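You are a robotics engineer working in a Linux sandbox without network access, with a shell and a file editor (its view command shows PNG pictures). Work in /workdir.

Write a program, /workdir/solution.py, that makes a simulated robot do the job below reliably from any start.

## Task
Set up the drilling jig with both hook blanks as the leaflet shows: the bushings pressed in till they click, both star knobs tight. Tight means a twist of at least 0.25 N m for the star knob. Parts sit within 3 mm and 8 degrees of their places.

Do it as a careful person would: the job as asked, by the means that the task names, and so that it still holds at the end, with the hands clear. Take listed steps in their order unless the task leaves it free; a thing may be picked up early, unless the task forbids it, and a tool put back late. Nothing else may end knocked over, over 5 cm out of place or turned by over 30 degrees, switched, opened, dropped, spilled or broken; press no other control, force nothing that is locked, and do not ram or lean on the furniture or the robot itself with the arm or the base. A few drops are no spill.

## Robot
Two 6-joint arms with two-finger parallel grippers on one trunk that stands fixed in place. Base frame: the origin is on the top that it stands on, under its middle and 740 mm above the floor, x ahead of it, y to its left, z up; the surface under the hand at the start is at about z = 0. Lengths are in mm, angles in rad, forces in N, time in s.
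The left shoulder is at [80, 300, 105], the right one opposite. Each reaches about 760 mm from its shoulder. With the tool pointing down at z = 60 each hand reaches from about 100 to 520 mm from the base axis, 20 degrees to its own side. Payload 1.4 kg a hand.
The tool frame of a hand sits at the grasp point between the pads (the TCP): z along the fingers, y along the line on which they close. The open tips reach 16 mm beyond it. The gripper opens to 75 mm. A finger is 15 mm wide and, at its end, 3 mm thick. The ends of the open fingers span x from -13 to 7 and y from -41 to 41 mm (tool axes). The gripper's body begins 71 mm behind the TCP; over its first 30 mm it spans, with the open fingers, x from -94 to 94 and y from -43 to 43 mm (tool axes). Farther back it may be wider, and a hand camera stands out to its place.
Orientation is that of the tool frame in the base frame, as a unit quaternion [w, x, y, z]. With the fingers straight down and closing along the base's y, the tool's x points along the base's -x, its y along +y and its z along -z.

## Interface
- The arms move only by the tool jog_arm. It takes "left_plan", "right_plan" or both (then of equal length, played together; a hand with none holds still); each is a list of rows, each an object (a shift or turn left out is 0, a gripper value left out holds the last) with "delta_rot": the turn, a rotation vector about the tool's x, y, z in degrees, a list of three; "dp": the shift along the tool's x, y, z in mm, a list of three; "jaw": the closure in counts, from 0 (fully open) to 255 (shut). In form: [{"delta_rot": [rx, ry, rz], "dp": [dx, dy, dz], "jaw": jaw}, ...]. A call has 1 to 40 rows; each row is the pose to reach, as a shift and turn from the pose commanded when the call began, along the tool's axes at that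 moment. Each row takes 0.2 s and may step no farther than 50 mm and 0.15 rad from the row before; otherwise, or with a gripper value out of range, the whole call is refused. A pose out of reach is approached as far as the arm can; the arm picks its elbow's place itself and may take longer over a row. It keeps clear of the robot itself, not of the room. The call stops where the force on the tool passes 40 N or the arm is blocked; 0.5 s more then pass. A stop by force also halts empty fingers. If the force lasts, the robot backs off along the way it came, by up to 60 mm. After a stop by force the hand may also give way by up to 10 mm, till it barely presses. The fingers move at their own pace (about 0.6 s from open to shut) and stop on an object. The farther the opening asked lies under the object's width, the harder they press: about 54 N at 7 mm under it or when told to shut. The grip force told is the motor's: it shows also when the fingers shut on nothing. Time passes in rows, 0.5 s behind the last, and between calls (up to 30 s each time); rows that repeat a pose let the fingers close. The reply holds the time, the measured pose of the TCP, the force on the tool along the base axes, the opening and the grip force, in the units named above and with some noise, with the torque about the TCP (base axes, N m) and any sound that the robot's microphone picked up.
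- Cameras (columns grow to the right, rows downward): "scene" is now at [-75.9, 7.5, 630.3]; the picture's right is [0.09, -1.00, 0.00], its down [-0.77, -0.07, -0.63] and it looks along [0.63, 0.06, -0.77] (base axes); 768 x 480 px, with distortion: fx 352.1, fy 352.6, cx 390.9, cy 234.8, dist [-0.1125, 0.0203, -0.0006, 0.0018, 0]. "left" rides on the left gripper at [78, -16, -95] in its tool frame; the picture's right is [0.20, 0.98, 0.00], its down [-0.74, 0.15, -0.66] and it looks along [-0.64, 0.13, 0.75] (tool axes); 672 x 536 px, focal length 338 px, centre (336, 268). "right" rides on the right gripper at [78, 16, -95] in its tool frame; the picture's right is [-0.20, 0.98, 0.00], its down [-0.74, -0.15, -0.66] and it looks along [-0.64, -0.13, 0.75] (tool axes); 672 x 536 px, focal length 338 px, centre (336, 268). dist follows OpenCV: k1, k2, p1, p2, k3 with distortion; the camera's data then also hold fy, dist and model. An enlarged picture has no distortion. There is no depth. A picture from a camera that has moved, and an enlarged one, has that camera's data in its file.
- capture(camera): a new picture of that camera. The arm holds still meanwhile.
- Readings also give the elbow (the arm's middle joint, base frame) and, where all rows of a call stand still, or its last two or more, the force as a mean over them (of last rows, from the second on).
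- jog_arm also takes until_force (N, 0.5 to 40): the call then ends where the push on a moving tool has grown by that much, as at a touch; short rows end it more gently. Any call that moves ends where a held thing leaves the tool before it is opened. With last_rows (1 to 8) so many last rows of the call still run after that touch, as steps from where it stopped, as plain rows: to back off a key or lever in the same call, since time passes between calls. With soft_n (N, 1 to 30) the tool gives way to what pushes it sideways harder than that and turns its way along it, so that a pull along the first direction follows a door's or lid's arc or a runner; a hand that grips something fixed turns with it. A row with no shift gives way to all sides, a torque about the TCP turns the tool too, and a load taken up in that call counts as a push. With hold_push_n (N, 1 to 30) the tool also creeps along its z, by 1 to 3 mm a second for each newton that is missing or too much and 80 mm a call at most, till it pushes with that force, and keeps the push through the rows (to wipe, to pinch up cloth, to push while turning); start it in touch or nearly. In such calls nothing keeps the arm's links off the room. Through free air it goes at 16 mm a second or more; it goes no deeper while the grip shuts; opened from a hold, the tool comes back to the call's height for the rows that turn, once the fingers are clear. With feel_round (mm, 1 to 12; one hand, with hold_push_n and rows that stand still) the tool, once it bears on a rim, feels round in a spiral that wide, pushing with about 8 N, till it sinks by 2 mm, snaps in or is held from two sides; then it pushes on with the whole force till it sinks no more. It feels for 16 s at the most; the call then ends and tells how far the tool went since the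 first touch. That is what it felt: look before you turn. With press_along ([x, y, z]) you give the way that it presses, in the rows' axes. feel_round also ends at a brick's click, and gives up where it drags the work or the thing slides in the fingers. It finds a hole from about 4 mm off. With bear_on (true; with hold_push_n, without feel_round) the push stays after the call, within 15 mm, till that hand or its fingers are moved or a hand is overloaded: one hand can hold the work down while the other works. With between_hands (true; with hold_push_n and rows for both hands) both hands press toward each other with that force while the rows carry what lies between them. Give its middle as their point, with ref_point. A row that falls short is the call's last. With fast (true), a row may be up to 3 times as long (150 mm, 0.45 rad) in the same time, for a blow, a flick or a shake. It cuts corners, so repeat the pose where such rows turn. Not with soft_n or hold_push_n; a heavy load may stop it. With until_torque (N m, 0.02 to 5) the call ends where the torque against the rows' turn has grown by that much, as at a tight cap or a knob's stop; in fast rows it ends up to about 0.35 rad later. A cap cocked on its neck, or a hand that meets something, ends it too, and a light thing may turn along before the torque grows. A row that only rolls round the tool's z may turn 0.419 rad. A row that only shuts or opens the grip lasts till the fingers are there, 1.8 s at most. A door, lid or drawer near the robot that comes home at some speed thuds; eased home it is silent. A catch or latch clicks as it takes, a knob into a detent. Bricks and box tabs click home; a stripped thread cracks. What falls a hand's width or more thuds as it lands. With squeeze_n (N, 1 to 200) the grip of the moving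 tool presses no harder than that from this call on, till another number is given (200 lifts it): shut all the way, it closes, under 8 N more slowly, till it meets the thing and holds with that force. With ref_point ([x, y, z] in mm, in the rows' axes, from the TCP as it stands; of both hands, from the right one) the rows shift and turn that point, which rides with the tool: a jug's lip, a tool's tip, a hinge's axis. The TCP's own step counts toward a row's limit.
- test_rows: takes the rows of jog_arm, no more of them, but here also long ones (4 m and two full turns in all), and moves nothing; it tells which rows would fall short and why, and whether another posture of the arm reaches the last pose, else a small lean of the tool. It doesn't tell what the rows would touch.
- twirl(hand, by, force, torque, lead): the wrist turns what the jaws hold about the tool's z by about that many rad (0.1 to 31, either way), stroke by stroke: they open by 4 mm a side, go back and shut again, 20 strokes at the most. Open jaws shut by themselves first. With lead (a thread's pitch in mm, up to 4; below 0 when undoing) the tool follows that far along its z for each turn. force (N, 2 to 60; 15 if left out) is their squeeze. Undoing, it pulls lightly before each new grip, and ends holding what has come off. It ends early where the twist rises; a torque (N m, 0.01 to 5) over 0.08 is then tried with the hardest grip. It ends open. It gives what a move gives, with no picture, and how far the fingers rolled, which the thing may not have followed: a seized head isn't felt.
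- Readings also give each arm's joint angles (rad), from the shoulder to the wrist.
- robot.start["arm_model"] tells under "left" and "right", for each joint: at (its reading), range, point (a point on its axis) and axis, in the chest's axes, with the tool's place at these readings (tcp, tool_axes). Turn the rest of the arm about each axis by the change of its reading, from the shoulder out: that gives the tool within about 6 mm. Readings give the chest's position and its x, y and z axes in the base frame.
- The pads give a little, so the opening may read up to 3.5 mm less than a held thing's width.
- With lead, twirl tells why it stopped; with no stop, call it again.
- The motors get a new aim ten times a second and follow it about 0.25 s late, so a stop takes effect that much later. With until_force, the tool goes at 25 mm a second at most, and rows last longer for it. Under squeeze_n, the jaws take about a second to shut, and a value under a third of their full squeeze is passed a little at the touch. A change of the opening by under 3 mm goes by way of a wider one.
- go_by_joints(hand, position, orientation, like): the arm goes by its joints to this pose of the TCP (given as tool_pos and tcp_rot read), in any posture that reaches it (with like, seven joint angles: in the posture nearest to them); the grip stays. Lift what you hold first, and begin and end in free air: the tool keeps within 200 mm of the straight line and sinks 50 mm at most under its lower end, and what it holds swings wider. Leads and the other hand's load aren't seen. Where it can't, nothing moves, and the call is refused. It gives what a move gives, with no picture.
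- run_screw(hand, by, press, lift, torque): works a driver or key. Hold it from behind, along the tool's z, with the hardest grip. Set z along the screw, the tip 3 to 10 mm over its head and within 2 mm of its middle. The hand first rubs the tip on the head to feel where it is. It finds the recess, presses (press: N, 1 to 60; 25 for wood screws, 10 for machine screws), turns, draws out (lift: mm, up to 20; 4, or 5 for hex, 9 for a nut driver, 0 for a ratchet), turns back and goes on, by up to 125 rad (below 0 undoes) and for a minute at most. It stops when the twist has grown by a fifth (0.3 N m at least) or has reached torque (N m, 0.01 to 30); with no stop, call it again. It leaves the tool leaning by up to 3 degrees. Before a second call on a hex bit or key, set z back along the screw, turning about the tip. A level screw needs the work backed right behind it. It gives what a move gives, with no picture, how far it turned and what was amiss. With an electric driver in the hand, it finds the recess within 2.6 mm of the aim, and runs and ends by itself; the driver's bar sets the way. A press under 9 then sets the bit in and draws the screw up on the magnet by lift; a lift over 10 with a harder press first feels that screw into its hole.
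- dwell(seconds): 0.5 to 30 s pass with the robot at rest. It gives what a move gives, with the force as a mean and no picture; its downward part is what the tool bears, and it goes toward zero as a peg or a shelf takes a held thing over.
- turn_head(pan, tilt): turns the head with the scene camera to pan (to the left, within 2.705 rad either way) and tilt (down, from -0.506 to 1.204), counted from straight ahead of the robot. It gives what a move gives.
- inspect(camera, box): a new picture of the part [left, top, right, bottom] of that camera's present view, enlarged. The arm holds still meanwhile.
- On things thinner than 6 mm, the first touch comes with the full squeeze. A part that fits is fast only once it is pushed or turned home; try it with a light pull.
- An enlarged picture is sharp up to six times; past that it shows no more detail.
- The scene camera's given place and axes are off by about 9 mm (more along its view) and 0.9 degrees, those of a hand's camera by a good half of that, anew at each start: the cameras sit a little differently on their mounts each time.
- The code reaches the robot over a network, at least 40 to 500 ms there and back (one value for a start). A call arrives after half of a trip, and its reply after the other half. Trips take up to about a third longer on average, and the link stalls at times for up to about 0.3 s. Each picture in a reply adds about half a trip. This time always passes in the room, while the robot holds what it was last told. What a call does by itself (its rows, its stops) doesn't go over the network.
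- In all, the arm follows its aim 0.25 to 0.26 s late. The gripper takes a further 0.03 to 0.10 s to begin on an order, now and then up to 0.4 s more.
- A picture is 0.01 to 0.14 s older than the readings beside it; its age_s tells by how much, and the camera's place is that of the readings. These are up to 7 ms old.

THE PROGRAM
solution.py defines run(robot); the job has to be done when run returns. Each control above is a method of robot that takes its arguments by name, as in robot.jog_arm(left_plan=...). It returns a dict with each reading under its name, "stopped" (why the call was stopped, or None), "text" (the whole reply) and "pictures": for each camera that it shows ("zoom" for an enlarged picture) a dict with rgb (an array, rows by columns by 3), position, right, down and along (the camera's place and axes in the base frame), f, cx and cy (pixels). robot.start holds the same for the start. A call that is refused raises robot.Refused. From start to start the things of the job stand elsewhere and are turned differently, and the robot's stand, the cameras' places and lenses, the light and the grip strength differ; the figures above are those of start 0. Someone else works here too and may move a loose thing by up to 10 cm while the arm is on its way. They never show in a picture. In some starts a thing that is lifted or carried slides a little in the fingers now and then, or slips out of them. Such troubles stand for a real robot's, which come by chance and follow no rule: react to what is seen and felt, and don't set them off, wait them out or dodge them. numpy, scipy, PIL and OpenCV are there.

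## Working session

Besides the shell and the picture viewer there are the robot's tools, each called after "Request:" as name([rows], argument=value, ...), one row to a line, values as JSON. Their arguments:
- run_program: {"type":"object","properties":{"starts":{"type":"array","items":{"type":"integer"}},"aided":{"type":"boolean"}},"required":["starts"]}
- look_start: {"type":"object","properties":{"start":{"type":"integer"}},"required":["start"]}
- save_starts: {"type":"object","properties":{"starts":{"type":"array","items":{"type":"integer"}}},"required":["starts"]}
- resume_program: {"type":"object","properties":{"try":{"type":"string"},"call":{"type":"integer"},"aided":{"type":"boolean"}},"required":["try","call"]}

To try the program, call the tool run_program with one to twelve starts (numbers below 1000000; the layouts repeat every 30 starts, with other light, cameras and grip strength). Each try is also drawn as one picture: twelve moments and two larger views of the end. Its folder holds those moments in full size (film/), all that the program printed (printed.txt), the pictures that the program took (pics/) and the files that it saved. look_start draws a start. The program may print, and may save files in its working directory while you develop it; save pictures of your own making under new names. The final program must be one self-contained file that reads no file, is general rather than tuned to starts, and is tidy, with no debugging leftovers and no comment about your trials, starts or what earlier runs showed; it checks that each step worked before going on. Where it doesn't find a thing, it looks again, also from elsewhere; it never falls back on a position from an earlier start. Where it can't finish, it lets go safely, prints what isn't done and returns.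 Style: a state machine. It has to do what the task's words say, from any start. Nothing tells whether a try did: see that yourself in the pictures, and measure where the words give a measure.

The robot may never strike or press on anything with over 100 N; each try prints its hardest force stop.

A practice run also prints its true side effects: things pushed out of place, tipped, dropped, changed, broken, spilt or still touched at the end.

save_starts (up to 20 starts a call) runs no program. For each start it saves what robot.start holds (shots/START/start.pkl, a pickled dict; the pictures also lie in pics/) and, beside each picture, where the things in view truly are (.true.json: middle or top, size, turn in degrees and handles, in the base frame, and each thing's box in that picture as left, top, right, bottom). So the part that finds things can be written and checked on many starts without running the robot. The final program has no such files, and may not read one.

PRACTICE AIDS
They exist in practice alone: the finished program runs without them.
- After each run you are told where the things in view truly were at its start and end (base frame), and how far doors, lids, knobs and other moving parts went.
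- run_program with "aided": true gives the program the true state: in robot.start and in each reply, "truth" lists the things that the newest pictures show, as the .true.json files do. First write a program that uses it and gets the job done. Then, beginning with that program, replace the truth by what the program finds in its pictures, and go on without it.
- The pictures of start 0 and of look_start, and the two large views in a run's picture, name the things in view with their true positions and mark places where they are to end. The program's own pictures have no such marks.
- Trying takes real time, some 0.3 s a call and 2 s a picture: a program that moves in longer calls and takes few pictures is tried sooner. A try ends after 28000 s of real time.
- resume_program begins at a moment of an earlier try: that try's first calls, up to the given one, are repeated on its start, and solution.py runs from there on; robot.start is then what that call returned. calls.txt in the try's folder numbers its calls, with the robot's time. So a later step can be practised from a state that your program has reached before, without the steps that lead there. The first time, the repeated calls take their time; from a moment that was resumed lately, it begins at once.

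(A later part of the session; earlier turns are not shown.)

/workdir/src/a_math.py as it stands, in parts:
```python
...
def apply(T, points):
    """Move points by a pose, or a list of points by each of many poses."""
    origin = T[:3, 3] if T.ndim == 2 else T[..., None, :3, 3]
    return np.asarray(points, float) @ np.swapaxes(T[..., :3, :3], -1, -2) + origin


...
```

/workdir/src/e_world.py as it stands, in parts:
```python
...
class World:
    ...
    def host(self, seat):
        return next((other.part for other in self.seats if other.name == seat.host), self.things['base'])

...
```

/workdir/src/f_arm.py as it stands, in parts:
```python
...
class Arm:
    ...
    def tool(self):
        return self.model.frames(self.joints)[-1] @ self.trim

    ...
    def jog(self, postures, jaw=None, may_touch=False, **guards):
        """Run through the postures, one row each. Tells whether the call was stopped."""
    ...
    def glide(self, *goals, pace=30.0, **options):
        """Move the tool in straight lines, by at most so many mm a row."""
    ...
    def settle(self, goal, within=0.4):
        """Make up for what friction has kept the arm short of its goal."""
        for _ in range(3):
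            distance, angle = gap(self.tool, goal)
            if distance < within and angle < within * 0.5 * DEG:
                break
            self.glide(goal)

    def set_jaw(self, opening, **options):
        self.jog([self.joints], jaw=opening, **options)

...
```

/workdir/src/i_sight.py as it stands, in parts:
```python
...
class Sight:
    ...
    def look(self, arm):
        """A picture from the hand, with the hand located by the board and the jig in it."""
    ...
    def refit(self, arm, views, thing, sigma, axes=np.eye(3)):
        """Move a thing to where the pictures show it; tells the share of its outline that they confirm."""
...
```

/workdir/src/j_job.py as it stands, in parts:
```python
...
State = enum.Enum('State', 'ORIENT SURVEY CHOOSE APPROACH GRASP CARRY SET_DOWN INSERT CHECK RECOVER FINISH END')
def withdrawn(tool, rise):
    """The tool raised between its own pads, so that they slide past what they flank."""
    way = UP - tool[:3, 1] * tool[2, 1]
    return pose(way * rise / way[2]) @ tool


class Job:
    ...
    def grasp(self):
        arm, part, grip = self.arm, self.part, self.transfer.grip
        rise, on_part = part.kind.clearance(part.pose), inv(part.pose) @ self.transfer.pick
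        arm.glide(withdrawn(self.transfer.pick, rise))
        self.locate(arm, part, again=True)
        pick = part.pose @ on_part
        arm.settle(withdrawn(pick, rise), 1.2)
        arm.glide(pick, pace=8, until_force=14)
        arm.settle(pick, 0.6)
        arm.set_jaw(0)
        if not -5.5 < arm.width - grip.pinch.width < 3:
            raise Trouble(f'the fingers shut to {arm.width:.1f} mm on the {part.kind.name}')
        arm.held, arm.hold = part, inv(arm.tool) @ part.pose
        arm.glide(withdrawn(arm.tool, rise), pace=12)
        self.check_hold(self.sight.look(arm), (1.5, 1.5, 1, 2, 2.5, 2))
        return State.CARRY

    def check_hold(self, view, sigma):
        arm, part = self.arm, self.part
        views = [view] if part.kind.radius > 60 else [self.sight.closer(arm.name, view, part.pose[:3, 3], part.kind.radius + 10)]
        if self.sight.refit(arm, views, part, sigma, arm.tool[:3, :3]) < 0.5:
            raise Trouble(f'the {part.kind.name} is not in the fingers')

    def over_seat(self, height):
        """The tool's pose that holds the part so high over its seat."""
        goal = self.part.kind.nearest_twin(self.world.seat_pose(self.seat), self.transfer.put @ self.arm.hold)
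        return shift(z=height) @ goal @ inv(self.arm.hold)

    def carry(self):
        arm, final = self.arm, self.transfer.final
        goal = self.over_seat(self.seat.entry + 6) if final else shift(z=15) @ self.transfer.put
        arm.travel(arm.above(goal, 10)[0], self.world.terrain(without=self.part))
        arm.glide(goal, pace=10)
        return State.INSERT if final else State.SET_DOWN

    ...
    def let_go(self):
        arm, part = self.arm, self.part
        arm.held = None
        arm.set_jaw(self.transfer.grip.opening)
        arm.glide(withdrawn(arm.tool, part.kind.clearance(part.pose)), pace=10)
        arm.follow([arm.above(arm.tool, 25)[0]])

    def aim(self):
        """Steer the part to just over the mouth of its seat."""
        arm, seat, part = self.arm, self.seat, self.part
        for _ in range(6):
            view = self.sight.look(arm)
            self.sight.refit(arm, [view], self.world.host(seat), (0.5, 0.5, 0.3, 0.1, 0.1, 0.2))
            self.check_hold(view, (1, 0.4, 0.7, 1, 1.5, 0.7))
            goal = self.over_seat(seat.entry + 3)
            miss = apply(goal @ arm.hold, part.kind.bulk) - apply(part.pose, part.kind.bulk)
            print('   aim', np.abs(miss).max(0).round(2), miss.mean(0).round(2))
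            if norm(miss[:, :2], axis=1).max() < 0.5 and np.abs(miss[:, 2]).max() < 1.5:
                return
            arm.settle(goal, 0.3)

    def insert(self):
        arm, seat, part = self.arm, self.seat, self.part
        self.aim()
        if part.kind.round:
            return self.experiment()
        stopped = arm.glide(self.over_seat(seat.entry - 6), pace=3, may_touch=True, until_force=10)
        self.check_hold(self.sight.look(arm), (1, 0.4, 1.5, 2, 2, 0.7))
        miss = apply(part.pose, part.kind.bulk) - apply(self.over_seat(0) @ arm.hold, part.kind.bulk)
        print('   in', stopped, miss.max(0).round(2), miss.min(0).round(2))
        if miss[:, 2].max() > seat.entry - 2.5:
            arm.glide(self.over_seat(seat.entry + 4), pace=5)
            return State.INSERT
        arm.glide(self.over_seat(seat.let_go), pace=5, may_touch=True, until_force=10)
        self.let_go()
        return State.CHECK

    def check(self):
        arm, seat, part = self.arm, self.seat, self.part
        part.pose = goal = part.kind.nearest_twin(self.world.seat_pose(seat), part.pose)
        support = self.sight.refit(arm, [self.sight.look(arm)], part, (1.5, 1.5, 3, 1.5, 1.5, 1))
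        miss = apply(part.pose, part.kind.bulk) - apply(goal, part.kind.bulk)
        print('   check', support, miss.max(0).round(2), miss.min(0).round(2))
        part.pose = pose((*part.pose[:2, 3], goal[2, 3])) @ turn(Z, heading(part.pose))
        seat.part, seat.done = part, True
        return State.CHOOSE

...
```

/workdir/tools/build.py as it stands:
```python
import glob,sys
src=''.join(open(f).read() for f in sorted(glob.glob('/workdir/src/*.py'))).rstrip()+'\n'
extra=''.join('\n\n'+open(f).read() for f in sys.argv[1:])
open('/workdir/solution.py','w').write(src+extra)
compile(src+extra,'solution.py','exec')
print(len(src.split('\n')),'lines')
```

View /workdir/start0/pics/000_scene.png

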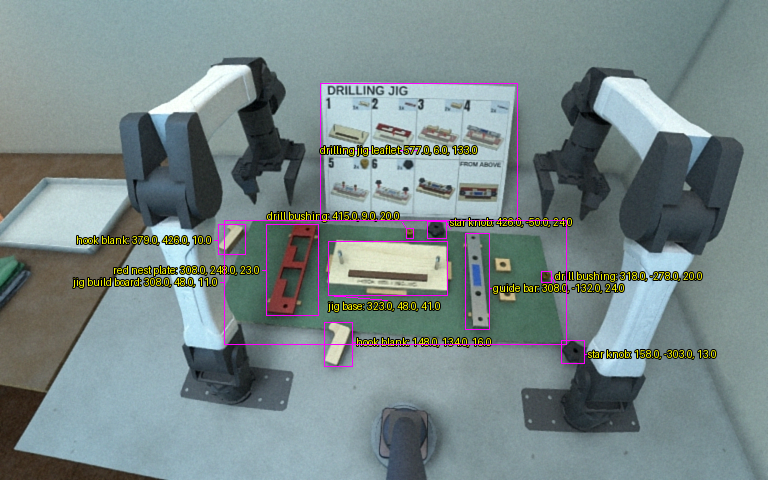

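```bash
cd /workdir; cat runs/007_start8/printed.txt | cut -c1-220 | sed -n 1,140p; cat exp/e4.py
```

```text
== [0] call 0 t0 ORIENT  
    #1 t2.4 jog_a l n9  tool [432.  299.5 276.8] F [1.6, 0.1, 1.2] Tz 0.02 w 75.0 0.0  
    #2 t4.9 jog_a r n9  tool [ 432.7 -299.7  276.9] F [2.1, -0.2, 1.8] Tz 0.03 w 75.0 0.0  
      fit0 005_zoom.png board sup 0.79 n546 [ 1.87 -0.43 -0.74] [ 0.1  -0.61  0.01] 0.1s
    #6 t9.3 jog_a l n10  tool [-110.16  102.34  148.3 ] F [-1.4, 1.1, -1.7] Tz -0.06 w 75.0 0.0  
      fit1 008_left.png finger 1 sup 0.93 n303 [-4.42 -1.82  6.29] [ 0.02 -0.23  0.38] 0.1s
      fit2 009_left.png board sup 0.76 n772 [-2.74  4.08 -1.31] [-0.31  5.03  3.08] 0.1s
    #9 t12.8 jog_a l n11  tool [-112.22   99.98  150.51] F [-1.5, 1.4, -1.1] Tz 0.06 w 75.0 0.1  
      fit3 011_left.png board sup 0.83 n739 [-0.64  0.49 -0.17] [ 0.25  0.17 -0.16] 0.0s
    #11 t16.7 jog_a l n14  tool [ 65.41 253.02 294.79] F [0.3, 0.9, 0.4] Tz -0.01 w 75.0 0.1  
    #12 t19.6 jog_a r n11  tool [-137.56 -172.47  150.4 ] F [-2.8, -1.8, -2.4] Tz -0.01 w 75.0 0.0  
      fit4 014_right.png finger 1 sup 0.94 n293 [-2.53  1.    2.39] [ 0.23 -0.42  0.12] 0.1s
      fit5 015_right.png board sup 0.65 n658 [ 0.15 -7.37 -0.3 ] [-1.03  1.06 -3.26] 0.2s
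    #15 t23.2 jog_a r n11  tool [-140.71 -172.61  148.4 ] F [0.7, 0.1, 0.3] Tz -0.05 w 75.0 0.0  
      fit6 017_right.png board sup 0.73 n711 [-1.22 -0.24  1.07] [-0.15 -0.16  0.43] 0.0s
    #17 t27.2 jog_a r n15  tool [  71.74 -343.81  283.11] F [-0.3, 0.5, -1.1] Tz -0.01 w 75.0 0.0  
== [1] call 17 t27 SURVEY  
== [2] call 22 t27 CHOOSE  
== [3] call 22 t27 APPROACH nest plate left lean 8 cost 1.9 final True
    #23 t30.7 jog_a l n9  tool [ -3.24 200.37  91.43] F [1.2, 0.4, 1.2] Tz 0.01 w 65.0 0.1  
      fit7 025_left.png board sup 0.83 n356 [-0.52 -0.61  1.24] [-0.17 -0.28 -0.06] 0.1s
      fit8 025_left.png nest plate 0 sup 0.86 n293 [-0.04  0.35 -0.09] [-0.67 -0.19 -0.03] 0.1s
== [4] call 24 t31 GRASP nest plate left lean 8 cost 2.0 final True
    #25 t32.2 jog_a l n2  tool [ -5.08 199.85  54.92] F [2.0, 0.0, 0.9] Tz -0.01 w 65.0 0.0  
      fit9 027_left.png board sup 0.79 n310 [1.45 0.39 0.48] [0.08 0.06 0.48] 0.1s
      fit10 027_left.png nest plate 0 sup 0.88 n337 [0.13 0.25 0.03] [-0.16 -0.02 -0.3 ] 0.1s
    #27 t33.5 jog_a l n1  tool [ -4.34 201.15  53.39] F [-1.2, -0.4, 0.5] Tz 0.02 w 65.0 0.2  
    #28 t34.7 jog_a l n2 {'until_force': 14} tool [ -3.65 201.06  36.77] F [0.6, 0.0, 0.6] Tz 0.01 w 65.0 0.1  
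    #29 t35.6 jog_a l n1  tool [ -2.42 199.78  37.87] F [-1.5, 0.6, -0.9] Tz -0.05 w 65.0 0.0  
    #30 t36.4 jog_a l n1  tool [ -3.54 200.8   37.23] F [-1.1, -0.2, 0.5] Tz -0.02 w 65.0 0.1  
    #31 t38.0 jog_a l n1  tool [ -4.05 200.81  37.33] F [0.2, 0.0, 0.4] Tz 0.01 w 51.0 58.8  
    #32 t39.0 jog_a l n2  tool [ -3.84 201.14  51.08] F [-2.0, 0.8, -1.5] Tz -0.03 w 51.0 58.7  
      fit11 034_left.png board sup 0.76 n292 [-0.25 -0.07 -1.11] [ 0.04 -0.25 -0.3 ] 0.1s
      fit12 034_left.png nest plate 0 sup 0.86 n292 [ 0.97  0.17 -0.18] [-0.29  0.19 -0.02] 0.1s
== [5] call 33 t39 CARRY nest plate 
    #34 t43.0 jog_a l n14  tool [ 17.47   2.54 105.43] F [-4.3, 3.1, -2.6] Tz 0.02 w 51.0 58.8  
    #35 t44.0 jog_a l n2  tool [16.83  3.27 95.59] F [-3.3, 1.7, -2.0] Tz 0.02 w 51.0 59.2  
== [6] call 35 t44 INSERT nest plate 
      fit13 037_left.png board sup 0.96 n463 [1.37 0.52 1.64] [-0.2  -0.4   0.14] 0.1s
      fit14 037_left.png base sup 0.97 n199 [ 0.01 -0.2   0.07] [ 0.07 -0.21  0.11] 0.1s
      fit15 037_left.png nest plate 0 sup 0.99 n288 [-0.11  0.01  0.21] [-0.22 -0.1   0.06] 0.1s
   aim [2.82 0.22 3.57] [ 2.53  0.13 -2.31]
    #37 t45.4 jog_a l n1  tool [18.39  3.19 90.27] F [3.7, -4.3, 1.0] Tz 0.0 w 51.0 58.5  
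    #38 t46.2 jog_a l n1  tool [17.88  2.56 91.31] F [3.0, -2.0, -0.2] Tz 0.02 w 51.0 58.5  
    #39 t47.1 jog_a l n1  tool [18.49  2.8  92.15] F [-3.2, 2.5, -1.6] Tz -0.04 w 51.0 58.7  
      fit16 041_left.png board sup 0.98 n396 [-0.17  0.52 -0.79] [-0.03  0.02  0.14] 0.1s
      fit17 041_left.png base sup 0.98 n136 [-0.14 -0.4  -0.37] [-0.07 -0.16  0.18] 0.1s
      fit18 041_left.png nest plate 0 sup 0.98 n290 [-0.09  0.05  0.08] [ 0.32  0.04 -0.07] 0.1s
   aim [1.54 0.63 2.12] [-1.21  0.55 -1.63]
    #41 t48.4 jog_a l n1  tool [17.35  3.17 90.58] F [4.7, -3.4, 0.7] Tz 0.02 w 51.0 59.0  
    #42 t49.3 jog_a l n1  tool [16.53  2.62 90.37] F [0.1, 0.2, -1.8] Tz -0.03 w 51.0 58.7  
    #43 t50.1 jog_a l n1  tool [17.05  3.17 92.45] F [2.6, -1.2, 1.3] Tz 0.0 w 51.0 59.4  
      fit19 045_left.png board sup 0.98 n461 [ 0.03 -1.33  0.92] [-0.07  0.05 -0.33] 0.1s
      fit20 045_left.png base sup 0.98 n190 [0.02 0.04 0.24] [ 0.06 -0.19 -0.  ] 0.1s
      fit21 045_left.png nest plate 0 sup 0.98 n291 [ 0.    0.01 -0.04] [-0.01  0.01 -0.  ] 0.1s
   aim [1.26 1.98 0.25] [ 0.18 -1.71 -0.01]
    #45 t51.4 jog_a l n1  tool [17.66  1.89 92.8 ] F [-4.3, 2.8, -1.9] Tz 0.06 w 51.0 58.8  
    #46 t52.2 jog_a l n1  tool [16.89  3.33 90.3 ] F [2.6, -1.9, 0.4] Tz 0.05 w 51.0 59.0  
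    #47 t53.1 jog_a l n1  tool [18.38  2.02 92.09] F [-4.2, 2.9, -1.8] Tz 0.02 w 51.0 58.6  
      fit22 049_left.png board sup 0.98 n408 [-0.49 -0.08 -0.8 ] [ 0.01  0.06 -0.14] 0.1s
      fit23 049_left.png base sup 0.97 n140 [-0.06 -0.32 -0.32] [-0.07 -0.13  0.03] 0.1s
      fit24 049_left.png nest plate 0 sup 0.97 n293 [ 0.06 -0.02 -0.05] [0.   0.04 0.  ] 0.1s
   aim [1.98 0.41 1.86] [-1.81  0.37 -1.73]
    #49 t54.3 jog_a l n1  tool [16.68  3.39 89.97] F [2.9, -2.1, 0.4] Tz 0.02 w 51.0 58.9  
    #50 t55.2 jog_a l n1  tool [17.18  3.38 90.95] F [3.1, -2.3, 0.4] Tz 0.02 w 51.0 58.6  
    #51 t56.0 jog_a l n1  tool [16.36  2.34 90.81] F [2.0, -1.0, 0.2] Tz -0.05 w 51.0 59.2  
      fit25 053_left.png board sup 0.97 n460 [-0.02 -0.45  0.84] [ 0.08 -0.09  0.01] 0.1s
      fit26 053_left.png base sup 0.96 n199 [0.03 0.11 0.19] [ 0.09 -0.17 -0.06] 0.1s
      fit27 053_left.png nest plate 0 sup 0.98 n290 [-0.03  0.01  0.02] [ 0.03 -0.02 -0.02] 0.1s
   aim [0.94 0.31 1.86] [ 0.6  -0.23  1.42]
    #53 t57.3 jog_a l n1  tool [17.75  1.15 92.43] F [0.1, 0.7, -0.9] Tz 0.0 w 51.0 58.7  
    #54 t58.2 jog_a l n1  tool [16.97  2.28 92.04] F [3.5, -3.0, -0.2] Tz 0.02 w 51.0 58.4  
    #55 t59.1 jog_a l n1  tool [16.55  2.14 91.92] F [2.0, -1.6, 0.6] Tz 0.03 w 51.0 58.8  
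      fit28 057_left.png board sup 0.98 n467 [ 0.58  0.14 -0.31] [ 0.   -0.09  0.08] 0.1s
      fit29 057_left.png base sup 0.99 n203 [ 0.03 -0.04  0.06] [ 0.05 -0.11  0.  ] 0.1s
      fit30 057_left.png nest plate 0 sup 0.97 n296 [-0.02  0.01  0.02] [ 0.06  0.01 -0.01] 0.1s
   aim [1.04 0.48 0.87] [ 0.93  0.46 -0.76]
    #57 t60.4 jog_a l n1  tool [16.38  2.53 91.9 ] F [-0.1, 0.4, -0.4] Tz 0.07 w 51.0 58.7  
    #58 t61.2 jog_a l n1  tool [16.11  3.45 89.93] F [3.0, -2.8, 0.4] Tz 0.03 w 51.0 59.2  
    #59 t62.0 jog_a l n1  tool [17.88  1.51 92.09] F [2.6, -2.3, 0.7] Tz -0.01 w 51.0 58.6  
    #60 t63.7 jog_a l n4 {'until_force': 10} tool [16.99  2.31 88.87] F [-0.4, -0.5, 1.9] Tz 0.01 w 51.0 59.1 stopped in row 4 (left hand): the force on the tool changed by as much as was asked; the commanded pose now li
      fit31 062_left.png board sup 0.98 n482 [ 0.32  0.65 -0.42] [-0.01  0.01  0.15] 0.1s
      fit32 062_left.png nest plate 0 sup 0.99 n290 [-0.04 -0.02  0.02] [-0.01  0.18  0.02] 0.1s
   in True [ 0.24 -0.84 42.3 ] [-0.42 -1.   41.38]
    #62 t65.1 jog_a l n1  tool [17.27  2.39 92.5 ] F [2.1, -1.1, 0.4] Tz -0.02 w 51.0 58.9  
== [7] call 62 t65 INSERT nest plate 
      fit33 064_left.png board sup 0.96 n423 [0.48 0.55 0.77] [-0.07  0.04 -0.03] 0.1s
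      fit34 064_left.png base sup 0.96 n160 [ 0.02 -0.1  -0.1 ] [-0.04 -0.08  0.04] 0.1s
      fit35 064_left.png nest plate 0 sup 0.99 n288 [ 0.03 -0.01 -0.02] [-0.01  0.   -0.  ] 0.1s
   aim [0.43 0.63 1.3 ] [ 0.05  0.5  -0.35]
    #64 t66.5 jog_a l n1  tool [15.94  3.62 90.15] F [3.3, -2.7, 0.4] Tz 0.05 w 51.0 59.0  
    #65 t67.3 jog_a l n1  tool [16.32  2.59 90.55] F [1.7, -1.1, -0.7] Tz 0.01 w 51.0 58.5  
    #66 t68.2 jog_a l n1  tool [17.82  1.89 91.85] F [-2.3, 2.2, -1.8] Tz 0.0 w 51.0 58.8  
      fit36 068_left.png board sup 0.99 n401 [-0.19 -0.02 -0.3 ] [-0.09  0.04  0.11] 0.1s
      fit37 068_left.png base sup 0.98 n137 [-0.01 -0.08 -0.16] [-0.07 -0.06  0.05] 0.1s
      fit38 068_left.png nest plate 0 sup 0.99 n287 [ 0.02 -0.01 -0.05] [-0.03  0.03  0.01] 0.1s
   aim [1.5  0.53 1.26] [-1.28  0.48 -1.01]
    #68 t69.5 jog_a l n1  tool [16.74  3.06 89.77] F [2.0, -1.5, -0.5] Tz -0.01 w 51.0 58.6  
    #69 t70.3 jog_a l n1  tool [17.12  2.23 90.86] F [-1.4, 1.4, -1.7] Tz 0.0 w 51.0 58.3  
    #70 t71.2 jog_a l n1  tool [17.82  1.82 93.14] F [2.7, -2.1, 0.0] Tz 0.0 w 51.0 58.9  
      fit39 072_left.png board sup 0.99 n386 [0.13 0.05 0.3 ] [ 0.1  -0.09 -0.12] 0.1s
      fit40 072_left.png base sup 0.98 n138 [-0.01  0.03 -0.11] [-0.08 -0.05  0.03] 0.1s
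      fit41 072_left.png nest plate 0 sup 0.99 n289 [0.03 0.   0.01] [-0.03  0.02  0.01] 0.1s
   aim [1.57 0.89 2.27] [-1.05  0.76 -1.81]
    #72 t72.4 jog_a l n1  tool [16.2   2.61 90.95] F [2.3, -1.3, 0.3] Tz -0.02 w 51.0 58.4  
    #73 t73.2 jog_a l n1  tool [16.29  2.48 90.79] F [0.2, -0.4, -0.1] Tz 0.04 w 51.0 58.9  
    #74 t74.1 jog_a l n1  tool [16.67  1.55 91.85] F [-3.3, 1.7, -1.1] Tz 0.03 w 51.0 58.7  
      fit42 076_left.png board sup 0.97 n394 [-0.54 -0.49 -0.76] [0.03 0.06 0.01] 0.1s
      fit43 076_left.png base sup 0.94 n139 [-0.01 -0.09 -0.1 ] [-0.06 -0.05 -0.01] 0.1s
      fit44 076_left.png nest plate 0 sup 0.97 n288 [-0.08  0.01  0.11] [ 0.18 -0.04 -0.04] 0.1s
   aim [0.74 0.56 1.81] [-0.58  0.52 -1.58]
    #76 t75.4 jog_a l n1  tool [15.84  3.57 89.8 ] F [3.0, -2.7, 0.0] Tz 0.02 w 51.0 59.2  
    #77 t76.3 jog_a l n1  tool [16.7   2.1  91.64] F [-2.8, 2.7, -2.1] Tz -0.04 w 51.0 58.6  
    #78 t77.2 jog_a l n1  tool [16.6   1.99 92.04] F [0.8, -1.4, 1.2] Tz -0.03 w 51.0 59.6  
      fit45 080_left.png board sup 0.97 n397 [-0.28 -0.74  0.69] [ 0.08 -0.04 -0.1 ] 0.1s
      fit46 080_left.png base sup 0.94 n138 [-0.01 -0.04 -0.09] [-0.06 -0.04  0.  ] 0.1s
      fit47 080_left.png nest plate 0 sup 0.97 n289 [ 0.01 -0.   -0.02] [-0.03  0.02  0.01] 0.1s
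   aim [0.58 0.24 0.68] [-0.33 -0.18 -0.43]
    #80 t78.5 jog_a l n1  tool [16.69  3.69 90.12] F [1.4, -1.3, 0.5] Tz -0.04 w 51.0 59.3  
    #81 t79.3 jog_a l n1  tool [17.26  1.82 91.51] F [-3.9, 3.7, -1.4] Tz -0.01 w 51.0 58.7  
    #82 t80.3 jog_a l n1  tool [15.97  2.85 90.28] F [-3.5, 2.7, -1.7] Tz 0.01 w 51.0 58.7  
      fit48 084_left.png board sup 0.94 n447 [-0.09  0.66 -0.73] [-0.06  0.23  0.04] 0.1s
      fit49 084_left.png base sup 0.96 n195 [0.07 0.26 0.37] [ 0.11 -0.1  -0.07] 0.1s
      fit50 084_left.png nest plate 0 sup 0.99 n291 [-0.01  0.01 -0.03] [-0.04  0.01  0.  ] 0.1s
   aim [0.77 0.56 0.48] [0.52 0.5  0.25]
    #84 t81.6 jog_a l n1  tool [17.75  1.48 91.88] F [-3.4, 3.1, -1.4] Tz -0.05 w 51.0 59.1  
    #85 t82.5 jog_a l n1  tool [16.17  2.6  90.48] F [3.1, -1.0, 0.7] Tz -0.02 w 51.0 59.2  
    #86 t83.3 jog_a l n1  tool [16.21  4.16 90.65] F [-0.1, -0.4, -1.5] Tz 0.03 w 51.0 58.4  
    #87 t84.5 jog_a l n3 {'until_force': 10} tool [16.5   2.67 84.27] F [1.1, -1.0, 0.6] Tz 0.01 w 51.0 58.3  
      fit51 089_left.png board sup 0.95 n465 [ 0.14 -0.53  0.72] [-0.05 -0.03 -0.19] 0.1s
      fit52 089_left.png nest plate 0 sup 0.97 n295 [ 0.03  0.01 -0.  ] [ 0.07  0.05 -0.03] 0.1s
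   in False [ 0.27  0.6  36.54] [-0.57  0.4  36.06]
    #89 t87.4 jog_a l n7 {'until_force': 10} tool [16.82  3.02 53.86] F [0.9, -0.1, 2.3] Tz 0.0 w 51.0 58.8 stopped in row 7 (left hand): the force on the tool changed by as much as was asked; the commanded pose now lies
    #90 t88.4 jog_a l n1  tool [19.09  2.18 54.43] F [0.8, -0.6, 1.6] Tz -0.04 w 65.0 0.0  
    #91 t89.5 jog_a l n2  tool [16.97  3.8  68.55] F [1.7, -0.5, -0.7] Tz -0.02 w 65.0 0.1  
    #92 t90.3 jog_a l n1  tool [17.32  3.69 94.35] F [-1.8, 1.9, -0.7] Tz 0.01 w 65.0 0.1  
== [8] call 92 t90 CHECK nest plate 
      fit53 094_left.png board sup 0.96 n504 [-0.4  -0.27 -0.17] [-0.   -0.08  0.1 ] 0.1s
      fit54 094_left.png nest plate 0 sup 0.92 n316 [0.31 0.39 0.56] [ 0.02  1.37 -0.27] 0.1s
   check 0.9240506329113924 [0.92 0.52 1.22] [-0.31  0.27 -0.1 ]
np.set_printoptions(precision=2, suppress=True, linewidth=200)
def run(robot):
    r = Rec(robot); h='left'
    R = down(110, -12); p0 = np.array([350., 80, 110])
    r.joints(h, p0, R)
    def rep(tag):
        p,Rm = r.pose(h); c=r.cmd[h]
        print(tag, 'cmd',c[0]-p0,'err',p-c[0],'dq',np.degrees(ik(h,p,Rm)-ik(h,*c)),'F',r.last[h+'_wrist_force'])
    rep('start')
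    for k in range(5):
        r.to(h,p0+[0,0,4]); rep('up')
        r.to(h,p0); rep('dn')
    for k in range(12):
        r.to(h,p0+[0.25*(k+1),0,0]); rep('x')
    for k in range(4):
        r.to(h,p0+[0,0,8]); rep('up')
        r.to(h,p0,step=0.8); rep('slow')
    for k in range(3):
        r.to(h,p0); rep('same')
    for k in range(4):
        r.to(h,p0+[0,0,8]); rep('up')
        r.to(h,p0,step=3,hold=4); rep('hold')
    for k in range(4):
        r.to(h,p0+[0,0,8]); rep('up')
        r.to(h,p0,step=3,until_force=10); rep('guard')
    r.to(h,p0+[0,0,12]); rep('up')
    for k in range(12):
        r.to(h,p0+[0,0,11-k]); rep('z')
    r.call('dwell',seconds=3); rep('dwell')
    r.save()
```

```bash
cd /workdir; python - <<'E'
import pickle
L=pickle.load(open('runs/007_start8/log.pkl','rb'))
for k in (59,88,89): 
    print(L['calls'][k][2]['text']); print('---')
print(L['calls'][88][2].keys())
E
cat exp/base.py; cut -c1-150 runs/009_start8/printed.txt | head -70
```

```text
time: 63.7
left_tool_pos: [375.1, 60.8, 84.8]
left_tcp_rot: [0.025, 0.684, 0.726, -0.066]
left_wrist_force: [-0.4, -0.5, 1.9]
left_torque: [-0.02, -0.03, 0.01]
left_gripper_width: 51.0
left_grasp_force: 59.1
left_joint angles: [0.674, 0.574, 0.0, 1.227, 1.302, 1.435, -0.836]
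left_elbow: [187.9, 198.0, 326.9]
right_tool_pos: [434.6, -298.4, 277.4]
right_tcp_rot: [0.535, -0.006, 0.845, -0.001]
right_wrist_force: [0.0, -0.4, -0.4]
right_torque: [0.0, 0.02, 0.02]
right_gripper_width: 75.0
right_grasp_force: 0.1
right_joint angles: [0.003, -0.337, 0.0, 1.885, 0.466, 1.567, -0.01]
right_elbow: [-6.9, -300.1, 354.1]
left joints allow a turn about the tool's z of: [1.222, -2.967]
chest position: [-0.1, -0.1, 105.0]
chest axes: [[1.0, 0.0, 0.0], [0.0, 1.0, 0.0], [0.0, 0.0, 1.0]]
head pan, tilt: [0.0, 0.86]
stopped in row 4 (left hand): the force on the tool changed by as much as was asked; the commanded pose now lies on the row's line, as far along as the tool got
---
time: 87.4
left_tool_pos: [374.8, 61.6, 50.0]
left_tcp_rot: [0.027, 0.686, 0.724, -0.068]
left_wrist_force: [0.9, -0.1, 2.3]
left_torque: [-0.01, 0.05, 0.0]
left_gripper_width: 51.0
left_grasp_force: 58.8
left_joint angles: [0.672, 0.574, 0.0, 1.365, 1.159, 1.433, -0.84]
left_elbow: [188.0, 198.0, 326.9]
right_tool_pos: [434.6, -298.4, 277.4]
right_tcp_rot: [0.535, -0.006, 0.845, -0.001]
right_wrist_force: [-0.5, -0.6, -0.6]
right_torque: [-0.02, -0.01, 0.01]
right_gripper_width: 75.0
right_grasp_force: 0.0
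right_joint angles: [0.003, -0.337, 0.0, 1.885, 0.466, 1.567, -0.01]
right_elbow: [-6.9, -300.1, 354.1]
left joints allow a turn about the tool's z of: [1.222, -2.967]
chest position: [-0.1, -0.1, 105.0]
chest axes: [[1.0, 0.0, 0.0], [0.0, 1.0, 0.0], [0.0, 0.0, 1.0]]
head pan, tilt: [0.0, 0.86]
stopped in row 7 (left hand): the force on the tool changed by as much as was asked; the commanded pose now lies on the row's line, as far along as the tool got
---
time: 88.4
left_tool_pos: [377.1, 60.8, 50.3]
left_tcp_rot: [0.032, 0.685, 0.725, -0.063]
left_wrist_force: [0.8, -0.6, 1.6]
left_mean force: [0.51, 0.33, 1.72]
left_torque: [0.0, 0.02, -0.04]
left_gripper_width: 65.0
left_grasp_force: 0.0
left_joint angles: [0.674, 0.576, 0.0, 1.363, 1.152, 1.44, -0.836]
left_elbow: [188.0, 198.0, 326.9]
right_tool_pos: [434.6, -298.4, 277.4]
right_tcp_rot: [0.535, -0.006, 0.845, -0.001]
right_wrist_force: [0.5, 0.8, 0.1]
right_mean force: [0.07, 0.11, 0.18]
right_torque: [-0.01, 0.01, 0.01]
right_gripper_width: 75.0
right_grasp_force: 0.1
right_joint angles: [0.003, -0.337, 0.0, 1.885, 0.466, 1.567, -0.01]
right_elbow: [-6.9, -300.1, 354.1]
left joints allow a turn about the tool's z of: [1.222, -2.967]
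chest position: [-0.1, -0.1, 105.0]
chest axes: [[1.0, 0.0, 0.0], [0.0, 1.0, 0.0], [0.0, 0.0, 1.0]]
head pan, tilt: [0.0, 0.86]
---
dict_keys(['stopped', 'text', 'time', 'left_tool_pos', 'left_tcp_rot', 'left_wrist_force', 'left_torque', 'left_gripper_width', 'left_grasp_force', 'left_joint angles', 'left_elbow', 'right_tool_pos', 'right_tcp_rot', 'right_wrist_force', 'right_torque', 'right_gripper_width', 'right_grasp_force', 'right_joint angles', 'right_elbow', "left joints allow a turn about the tool's z of", 'chest position', 'chest axes', 'head pan, tilt', 'stopped in row 7 (left hand)'])
import numpy as np, pickle, time
from scipy.spatial.transform import Rotation as Rot
def qmat(q): return Rot.from_quat([q[1],q[2],q[3],q[0]]).as_matrix()
def mquat(R):
    x,y,z,w = Rot.from_matrix(R).as_quat(); return [float(w),float(x),float(y),float(z)]
def rv(v): return Rot.from_rotvec(v).as_matrix()
def down(yaw_deg, pitch_deg=0):
    # tool x at heading yaw, z down; pitch about tool y
    a = np.radians(yaw_deg)
    x = np.array([np.cos(a), np.sin(a), 0]); z = np.array([0,0,-1.]); y = np.cross(z,x)
    return np.stack([x,y,z],1) @ rv([0,np.radians(pitch_deg),0])
class Rec:
    def __init__(s, robot):
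        s.r = robot; s.log = []; s.last = dict(robot.start); s.cmd = {}
        s.add('start', {}, robot.start)
    def add(s, name, kw, rep):
        d = {k:v for k,v in rep.items() if k!='pictures'}
        d['pictures'] = {k:{a:b for a,b in p.items() if a!='rgb'} for k,p in rep.get('pictures',{}).items()}
        s.log.append((name, kw, d, {h:(p.copy(),R.copy()) for h,(p,R) in s.cmd.items()}))
        s.last.update(rep)
    def call(s, name, **kw):
        t=time.time()
        rep = getattr(s.r, name)(**kw)
        rep['wall']=time.time()-t
        s.add(name, kw, rep)
        return rep
    def pose(s, h): return np.array(s.last[h+'_tool_pos']), qmat(s.last[h+'_tcp_rot'])
    def joints(s, h, p, R):
        s.cmd[h] = (np.array(p,float), R)
        return s.call('go_by_joints', hand=h, position=[float(v) for v in p], orientation=mquat(R))
    def to(s, h, p, R=None, jaw=None, step=30, hold=0, **kw):
        p0,R0 = s.cmd[h]
        if R is None: R=R0
        d = R0.T@(np.array(p,float)-p0); w = Rot.from_matrix(R0.T@R).as_rotvec()
        n = int(max(1,np.ceil(np.linalg.norm(d)/step),np.ceil(np.linalg.norm(w)/0.14)))
        rows=[{'dp':(d*k/n).tolist(),'delta_rot':np.degrees(w*k/n).tolist()} for k in range(1,n+1)]
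        rows += [dict(rows[-1]) for _ in range(hold)]
        if jaw is not None:
            for r in rows: r['jaw']=int(jaw)
        s.cmd[h]=(np.array(p,float),R)
        return s.call('jog_arm', **{h+'_plan':rows}, **kw)
    def save(s): pickle.dump(s.log, open('log.pkl','wb'))
start cmd [0. 0. 0.] err [ 1.   0.5 -0.2] dq [-0.11  0.19 -0.21  0.11  0.09 -0.06] F [2.4, -0.8, 1.2]
up cmd [0. 0. 4.] err [ 0.9  0.1 -1.4] dq [-0.05  0.11  0.17 -0.32  0.11  0.01] F [-1.1, 0.1, -1.6]
dn cmd [0. 0. 0.] err [ 0.   0.6 -0.5] dq [-0.03  0.11 -0.03  0.12  0.1   0.01] F [0.7, -0.2, 1.4]
up cmd [0. 0. 4.] err [ 1.   0.2 -1. ] dq [-0.07  0.12  0.07 -0.22  0.1  -0.02] F [-1.1, -0.5, -1.4]
dn cmd [0. 0. 0.] err [0.2 0.6 0.2] dq [-0.05  0.14 -0.24  0.29  0.09 -0.01] F [0.5, -0.8, 1.8]
up cmd [0. 0. 4.] err [ 0.3  0.4 -2.2] dq [-0.03  0.07  0.4  -0.4   0.1   0.02] F [-0.2, 0.2, -1.5]
dn cmd [0. 0. 0.] err [ 0.   1.  -0.4] dq [-0.09  0.06  0.01  0.13  0.1   0.12] F [1.0, -2.1, 0.8]
up cmd [0. 0. 4.] err [ 0.8  0.1 -1.5] dq [ 0.01 -0.01  0.37 -0.5   0.24  0.06] F [-0.2, 0.8, -1.2]
dn cmd [0. 0. 0.] err [-0.3  1.   0. ] dq [ 0.    0.   -0.    0.2   0.22  0.03] F [2.1, -1.2, 1.1]
up cmd [0. 0. 4.] err [ 0.7  0.7 -1.3] dq [-0.11  0.    0.29 -0.33  0.11  0.1 ] F [-0.8, -0.1, -1.9]
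dn cmd [0. 0. 0.] err [0.  0.9 0.7] dq [-0.07  0.07 -0.25  0.38  0.09 -0.02] F [2.2, -2.9, 0.9]
x cmd [0.25 0.   0.  ] err [-0.25  1.    0.6 ] dq [-0.06  0.01 -0.15  0.34  0.09 -0.01] F [1.4, -1.2, 1.5]
x cmd [0.5 0.  0. ] err [-0.5  1.   0.6] dq [-0.03 -0.04 -0.08  0.32  0.1   0.01] F [1.3, -1.1, 0.7]
x cmd [0.75 0.   0.  ] err [-0.75  0.8   0.5 ] dq [ 0.02 -0.06 -0.04  0.28  0.11  0.06] F [-0.4, -1.1, 0.5]
x cmd [1. 0. 0.] err [-0.7  1.3  0.6] dq [-0.06 -0.11  0.01  0.29  0.11  0.14] F [2.1, -2.0, 0.9]
x cmd [1.25 0.   0.  ] err [-1.05  1.3   0.5 ] dq [-0.03 -0.17  0.12  0.24  0.11  0.18] F [0.9, -1.3, 0.9]
x cmd [1.5 0.  0. ] err [-1.3  1.3  0.5] dq [-0.   -0.22  0.18  0.22  0.12  0.2 ] F [-0.2, -1.4, 0.3]
x cmd [1.75 0.   0.  ] err [-1.55  1.3   0.5 ] dq [ 0.02 -0.27  0.24  0.2   0.12  0.22] F [1.3, -1.0, 1.3]
x cmd [2. 0. 0.] err [-1.   0.8  0.7] dq [ 0.03 -0.1  -0.03  0.31  0.12  0.23] F [-1.7, 1.3, -1.1]
x cmd [2.25 0.   0.  ] err [-1.15  0.8   0.7 ] dq [ 0.04 -0.12  0.01  0.3   0.13  0.25] F [-1.9, 1.8, -1.9]
x cmd [2.5 0.  0. ] err [-0.5  0.4  0.8] dq [ 0.03 -0.06 -0.1   0.22  0.13  0.24] F [-3.6, 2.0, -0.9]
x cmd [2.75 0.   0.  ] err [-0.65  0.4   0.8 ] dq [ 0.05 -0.09 -0.06  0.21  0.13  0.26] F [-2.0, 1.6, -1.5]
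x cmd [3. 0. 0.] err [-0.9  0.4  0.9] dq [ 0.07 -0.13 -0.02  0.22  0.14  0.28] F [-2.5, 0.9, -0.5]
up cmd [0. 0. 8.] err [-0.1 -0.2 -2. ] dq [ 0.09  0.06  0.37 -0.36  0.11 -0.02] F [-0.2, 0.4, -1.4]
slow cmd [0. 0. 0.] err [-0.7  0.4  0. ] dq [ 0.07  0.01 -0.01  0.2   0.11  0.02] F [2.0, -0.3, 1.0]
up cmd [0. 0. 8.] err [ 0.6 -0.7 -1. ] dq [ 0.09  0.04  0.17 -0.38  0.12 -0.01] F [-1.3, 1.5, -1.9]
slow cmd [0. 0. 0.] err [-0.6  0.1  0.8] dq [ 0.09  0.07 -0.27  0.4   0.11  0.04] F [0.3, 0.0, 0.4]
up cmd [0. 0. 8.] err [ 0.9  0.1 -0.8] dq [-0.05 -0.    0.19 -0.34  0.12  0.01] F [-0.8, 0.1, -1.4]
slow cmd [0. 0. 0.] err [-0.3  1.1  0.6] dq [-0.06 -0.02 -0.12  0.33  0.09 -0.02] F [0.4, -1.6, 1.5]
up cmd [0. 0. 8.] err [ 0.5  0.  -0.9] dq [ 0.   -0.06  0.29 -0.39  0.12  0.06] F [-2.0, 1.7, -2.4]
slow cmd [0. 0. 0.] err [-1.5  0.5 -0.2] dq [ 0.19 -0.16  0.26  0.08  0.23  0.06] F [2.3, -1.2, 0.2]
same cmd [0. 0. 0.] err [-1.3  0.4 -0.3] dq [ 0.18 -0.11  0.22  0.08  0.23  0.05] F [1.3, -0.1, 0.6]
same cmd [0. 0. 0.] err [-1.3  0.4 -0.3] dq [ 0.18 -0.11  0.22  0.08  0.23  0.05] F [2.2, -0.5, 0.2]
same cmd [0. 0. 0.] err [-1.3  0.5 -0.3] dq [ 0.17 -0.12  0.23  0.07  0.23  0.04] F [0.8, -1.0, 0.4]
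up cmd [0. 0. 8.] err [ 0.7 -0.3 -0.5] dq [ 0.02  0.02  0.09 -0.27  0.13  0.08] F [-0.3, 0.0, 0.3]
hold cmd [0. 0. 0.] err [-0.6 -0.1  1.2] dq [ 0.12 -0.03 -0.23  0.33  0.12  0.01] F [-0.2, -0.9, 0.8]
up cmd [0. 0. 8.] err [ 0.4 -0.3 -0.2] dq [ 0.06 -0.04  0.11 -0.22  0.12 -0.04] F [-1.7, 1.7, -1.9]
hold cmd [0. 0. 0.] err [-0.8  0.9  1. ] dq [ 0.01 -0.08 -0.12  0.39  0.1   0.05] F [1.1, -0.9, 0.0]
up cmd [0. 0. 8.] err [ 0.5 -0.1 -0.3] dq [ 0.02 -0.16  0.29 -0.4   0.13  0.08] F [-2.0, 1.9, -1.9]
hold cmd [0. 0. 0.] err [-0.9 -0.2  1.4] dq [ 0.16 -0.07 -0.22  0.36  0.12  0.05] F [0.2, -0.2, 1.1]
up cmd [0. 0. 8.] err [-0.2 -0.5 -0.4] dq [ 0.14 -0.02  0.11 -0.15  0.13  0.03] F [-0.1, 0.0, -0.6]
hold cmd [0. 0. 0.] err [-1.1  1.3  0.1] dq [ 0.04 -0.19  0.23  0.15  0.22  0.07] F [2.8, -0.9, 1.3]
up cmd [0. 0. 8.] err [ 0.2  0.1 -1.6] dq [ 0.02 -0.13  0.55 -0.57  0.13  0.08] F [-1.0, -0.1, -1.7]
guard cmd [0. 0. 0.] err [-0.9  0.9  0.3] dq [ 0.03 -0.1   0.06  0.23  0.1  -0.03] F [1.9, -0.7, 0.7]
up cmd [0. 0. 8.] err [ 0.4  0.5 -1. ] dq [-0.05 -0.15  0.43 -0.43  0.12  0.01] F [-1.0, 1.9, -1.7]
guard cmd [0. 0. 0.] err [-1.4  0.5  0.8] dq [ 0.12 -0.15  0.01  0.32  0.11  0.01] F [1.6, 0.5, 0.9]
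up cmd [0. 0. 8.] err [ 0.4 -0.4 -0.6] dq [ 0.02 -0.15  0.34 -0.47  0.   -0.06] F [-0.9, 0.7, -0.7]
guard cmd [0. 0. 0.] err [-0.7  1.   0.8] dq [-0.01 -0.08 -0.08  0.35  0.1   0.03] F [0.9, -1.6, 0.9]
up cmd [0. 0. 8.] err [-0.1  0.4 -0.1] dq [ 0.06 -0.22  0.32 -0.26  0.25  0.11] F [1.3, -1.1, 0.0]
guard cmd [0. 0. 0.] err [-0.3  0.2  2.1] dq [ 0.06 -0.   -0.47  0.56  0.12  0.01] F [0.0, -1.0, 1.5]
up cmd [ 0.  0. 12.] err [ 0.4  0.5 -0.2] dq [-0.05 -0.15  0.25 -0.25  0.12  0.01] F [-2.0, 1.9, -1.3]
z cmd [ 0.  0. 11.] err [0.2 0.2 0.7] dq [ 0.01 -0.13  0.02 -0.05  0.13  0.07] F [-3.5, 2.4, -1.8]
z cmd [ 0.  0. 10.] err [0.4 0.3 1.8] dq [-0.02 -0.1  -0.27  0.22  0.12  0.04] F [-0.5, -0.5, 0.1]
z cmd [0. 0. 9.] err [-0.7  0.9  0.8] dq [ 0.01 -0.06 -0.11  0.37  0.1  -0.04] F [1.5, -0.4, 1.1]
z cmd [0. 0. 8.] err [-0.4  0.5  1.5] dq [ 0.02 -0.05 -0.27  0.39  0.11  0.07] F [-0.5, 0.4, 0.6]
z cmd [0. 0. 7.] err [-0.5  0.3  1.7] dq [ 0.06 -0.04 -0.33  0.44  0.12  0.1 ] F [0.5, 0.2, 0.3]
z cmd [0. 0. 6.] err [-0.4  0.3  1.6] dq [ 0.05 -0.03 -0.33  0.42  0.12  0.09] F [0.0, -0.4, 1.3]
z cmd [0. 0. 5.] err [-0.7  0.   0.9] dq [ 0.12  0.06 -0.28  0.41  0.11  0.  ] F [0.7, -1.2, 1.4]
z cmd [0. 0. 4.] err [-0.4 -0.2  1.6] dq [ 0.12  0.03 -0.4   0.44  0.11  0.  ] F [1.1, -0.1, 1.3]
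z cmd [0. 0. 3.] err [-0.3  0.4  0.5] dq [ 0.03  0.08 -0.23  0.34  0.1  -0.02] F [0.5, -0.5, 1.2]
z cmd [0. 0. 2.] err [-1.   0.4  0.2] dq [ 0.1  -0.05  0.02  0.22  0.12  0.04] F [1.8, -1.0, 1.8]
z cmd [0. 0. 1.] err [-0.9  0.2  0.7] dq [ 0.11 -0.   -0.16  0.35  0.12  0.06] F [0.9, -0.7, 0.8]
z cmd [0. 0. 0.] err [-1.1  0.9 -0.4] dq [ 0.04 -0.02  0.12  0.22  0.1  -0.02] F [0.9, 0.1, -0.3]
dwell cmd [0. 0. 0.] err [-1.2  0.9 -0.4] dq [ 0.05 -0.04  0.14  0.21  0.1  -0.01] F [0.6, -1.3, 0.1]
```

```bash
cd /workdir; python - <<'E'
import re
s=open('src/j_job.py').read()
a=s.index("    def aim(self):"); b=s.index("    def check(self):")
s=s[:a]+'''    def aim(self):
        """Steer the part to just over the mouth of its seat."""
        arm, seat, part = self.arm, self.seat, self.part
        for attempt in range(4):
            view = self.sight.look(arm)
            self.sight.refit(arm, [view], self.world.host(seat), (0.5, 0.5, 0.3, 0.1, 0.1, 0.2))
            self.check_hold(view, (1, 0.4, 0.7, 1, 1.5, 0.7))
            goal = self.over_seat(seat.entry + 3)
            miss = apply(goal @ arm.hold, part.kind.bulk) - apply(part.pose, part.kind.bulk)
            print('   aim', np.abs(miss).max(0).round(2), miss.mean(0).round(2))
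            if norm(miss[:, :2], axis=1).max() < 1.3:
                return
            arm.glide(goal)

    def insert(self):
        arm, seat, part = self.arm, self.seat, self.part
        self.aim()
        arm.feel(25 if part.kind is BUSHING else 10, 3)
        self.check_hold(self.sight.look(arm), (1, 0.4, 1.5, 2, 2, 0.7))
        miss = apply(part.pose, part.kind.bulk) - apply(self.over_seat(0) @ arm.hold, part.kind.bulk)
        print('   in', miss.max(0).round(2), miss.min(0).round(2))
        if part.kind is KNOB:
            return self.experiment()
        if miss[:, 2].max() > seat.entry - 2.5:
            arm.glide(self.over_seat(seat.entry + 7), pace=5)
            self.tries = getattr(self, 'tries', 0) + 1
            return State.INSERT if self.tries < 6 else State.END
        self.let_go()
        return State.CHECK

'''+s[b:]
s=s.replace("        arm.settle(pick, 0.6)\n","        arm.settle(pick, 1.5)\n").replace("        arm.settle(withdrawn(pick, rise), 1.2)\n","        arm.settle(withdrawn(pick, rise), 3)\n")
s=s.replace("seat.entry + 6) if final","seat.entry + 7) if final").replace("if self.sight.refit(arm, views, part, sigma, arm.tool[:3, :3]) < 0.5:","if self.sight.refit(arm, views, part, sigma, arm.tool[:3, :3]) < 0.3:")
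open('src/j_job.py','w').write(s)
s=open('src/f_arm.py').read()
s=s.replace('''    def set_jaw(self''','''    def feel(self, force, radius):
        """Press straight down, feeling round for the way in."""
        self.jog([self.joints] * 2, may_touch=True, hold_push_n=force, feel_round=radius, press_along=(-self.tool[2, :3]).tolist())

    def set_jaw(self''').replace("""        for _ in range(3):
            distance, angle = gap(self.tool, goal)
            if distance < within and angle < within * 0.5 * DEG:
                break
            self.glide(goal)
""","""        distance, angle = gap(self.tool, goal)
        if distance > within or angle > within * DEG:
            self.glide(goal)
""")
open('src/f_arm.py','w').write(s)
E
python tools/build.py dev/log.py dev/aided.py
```

```text
1439 lines
```

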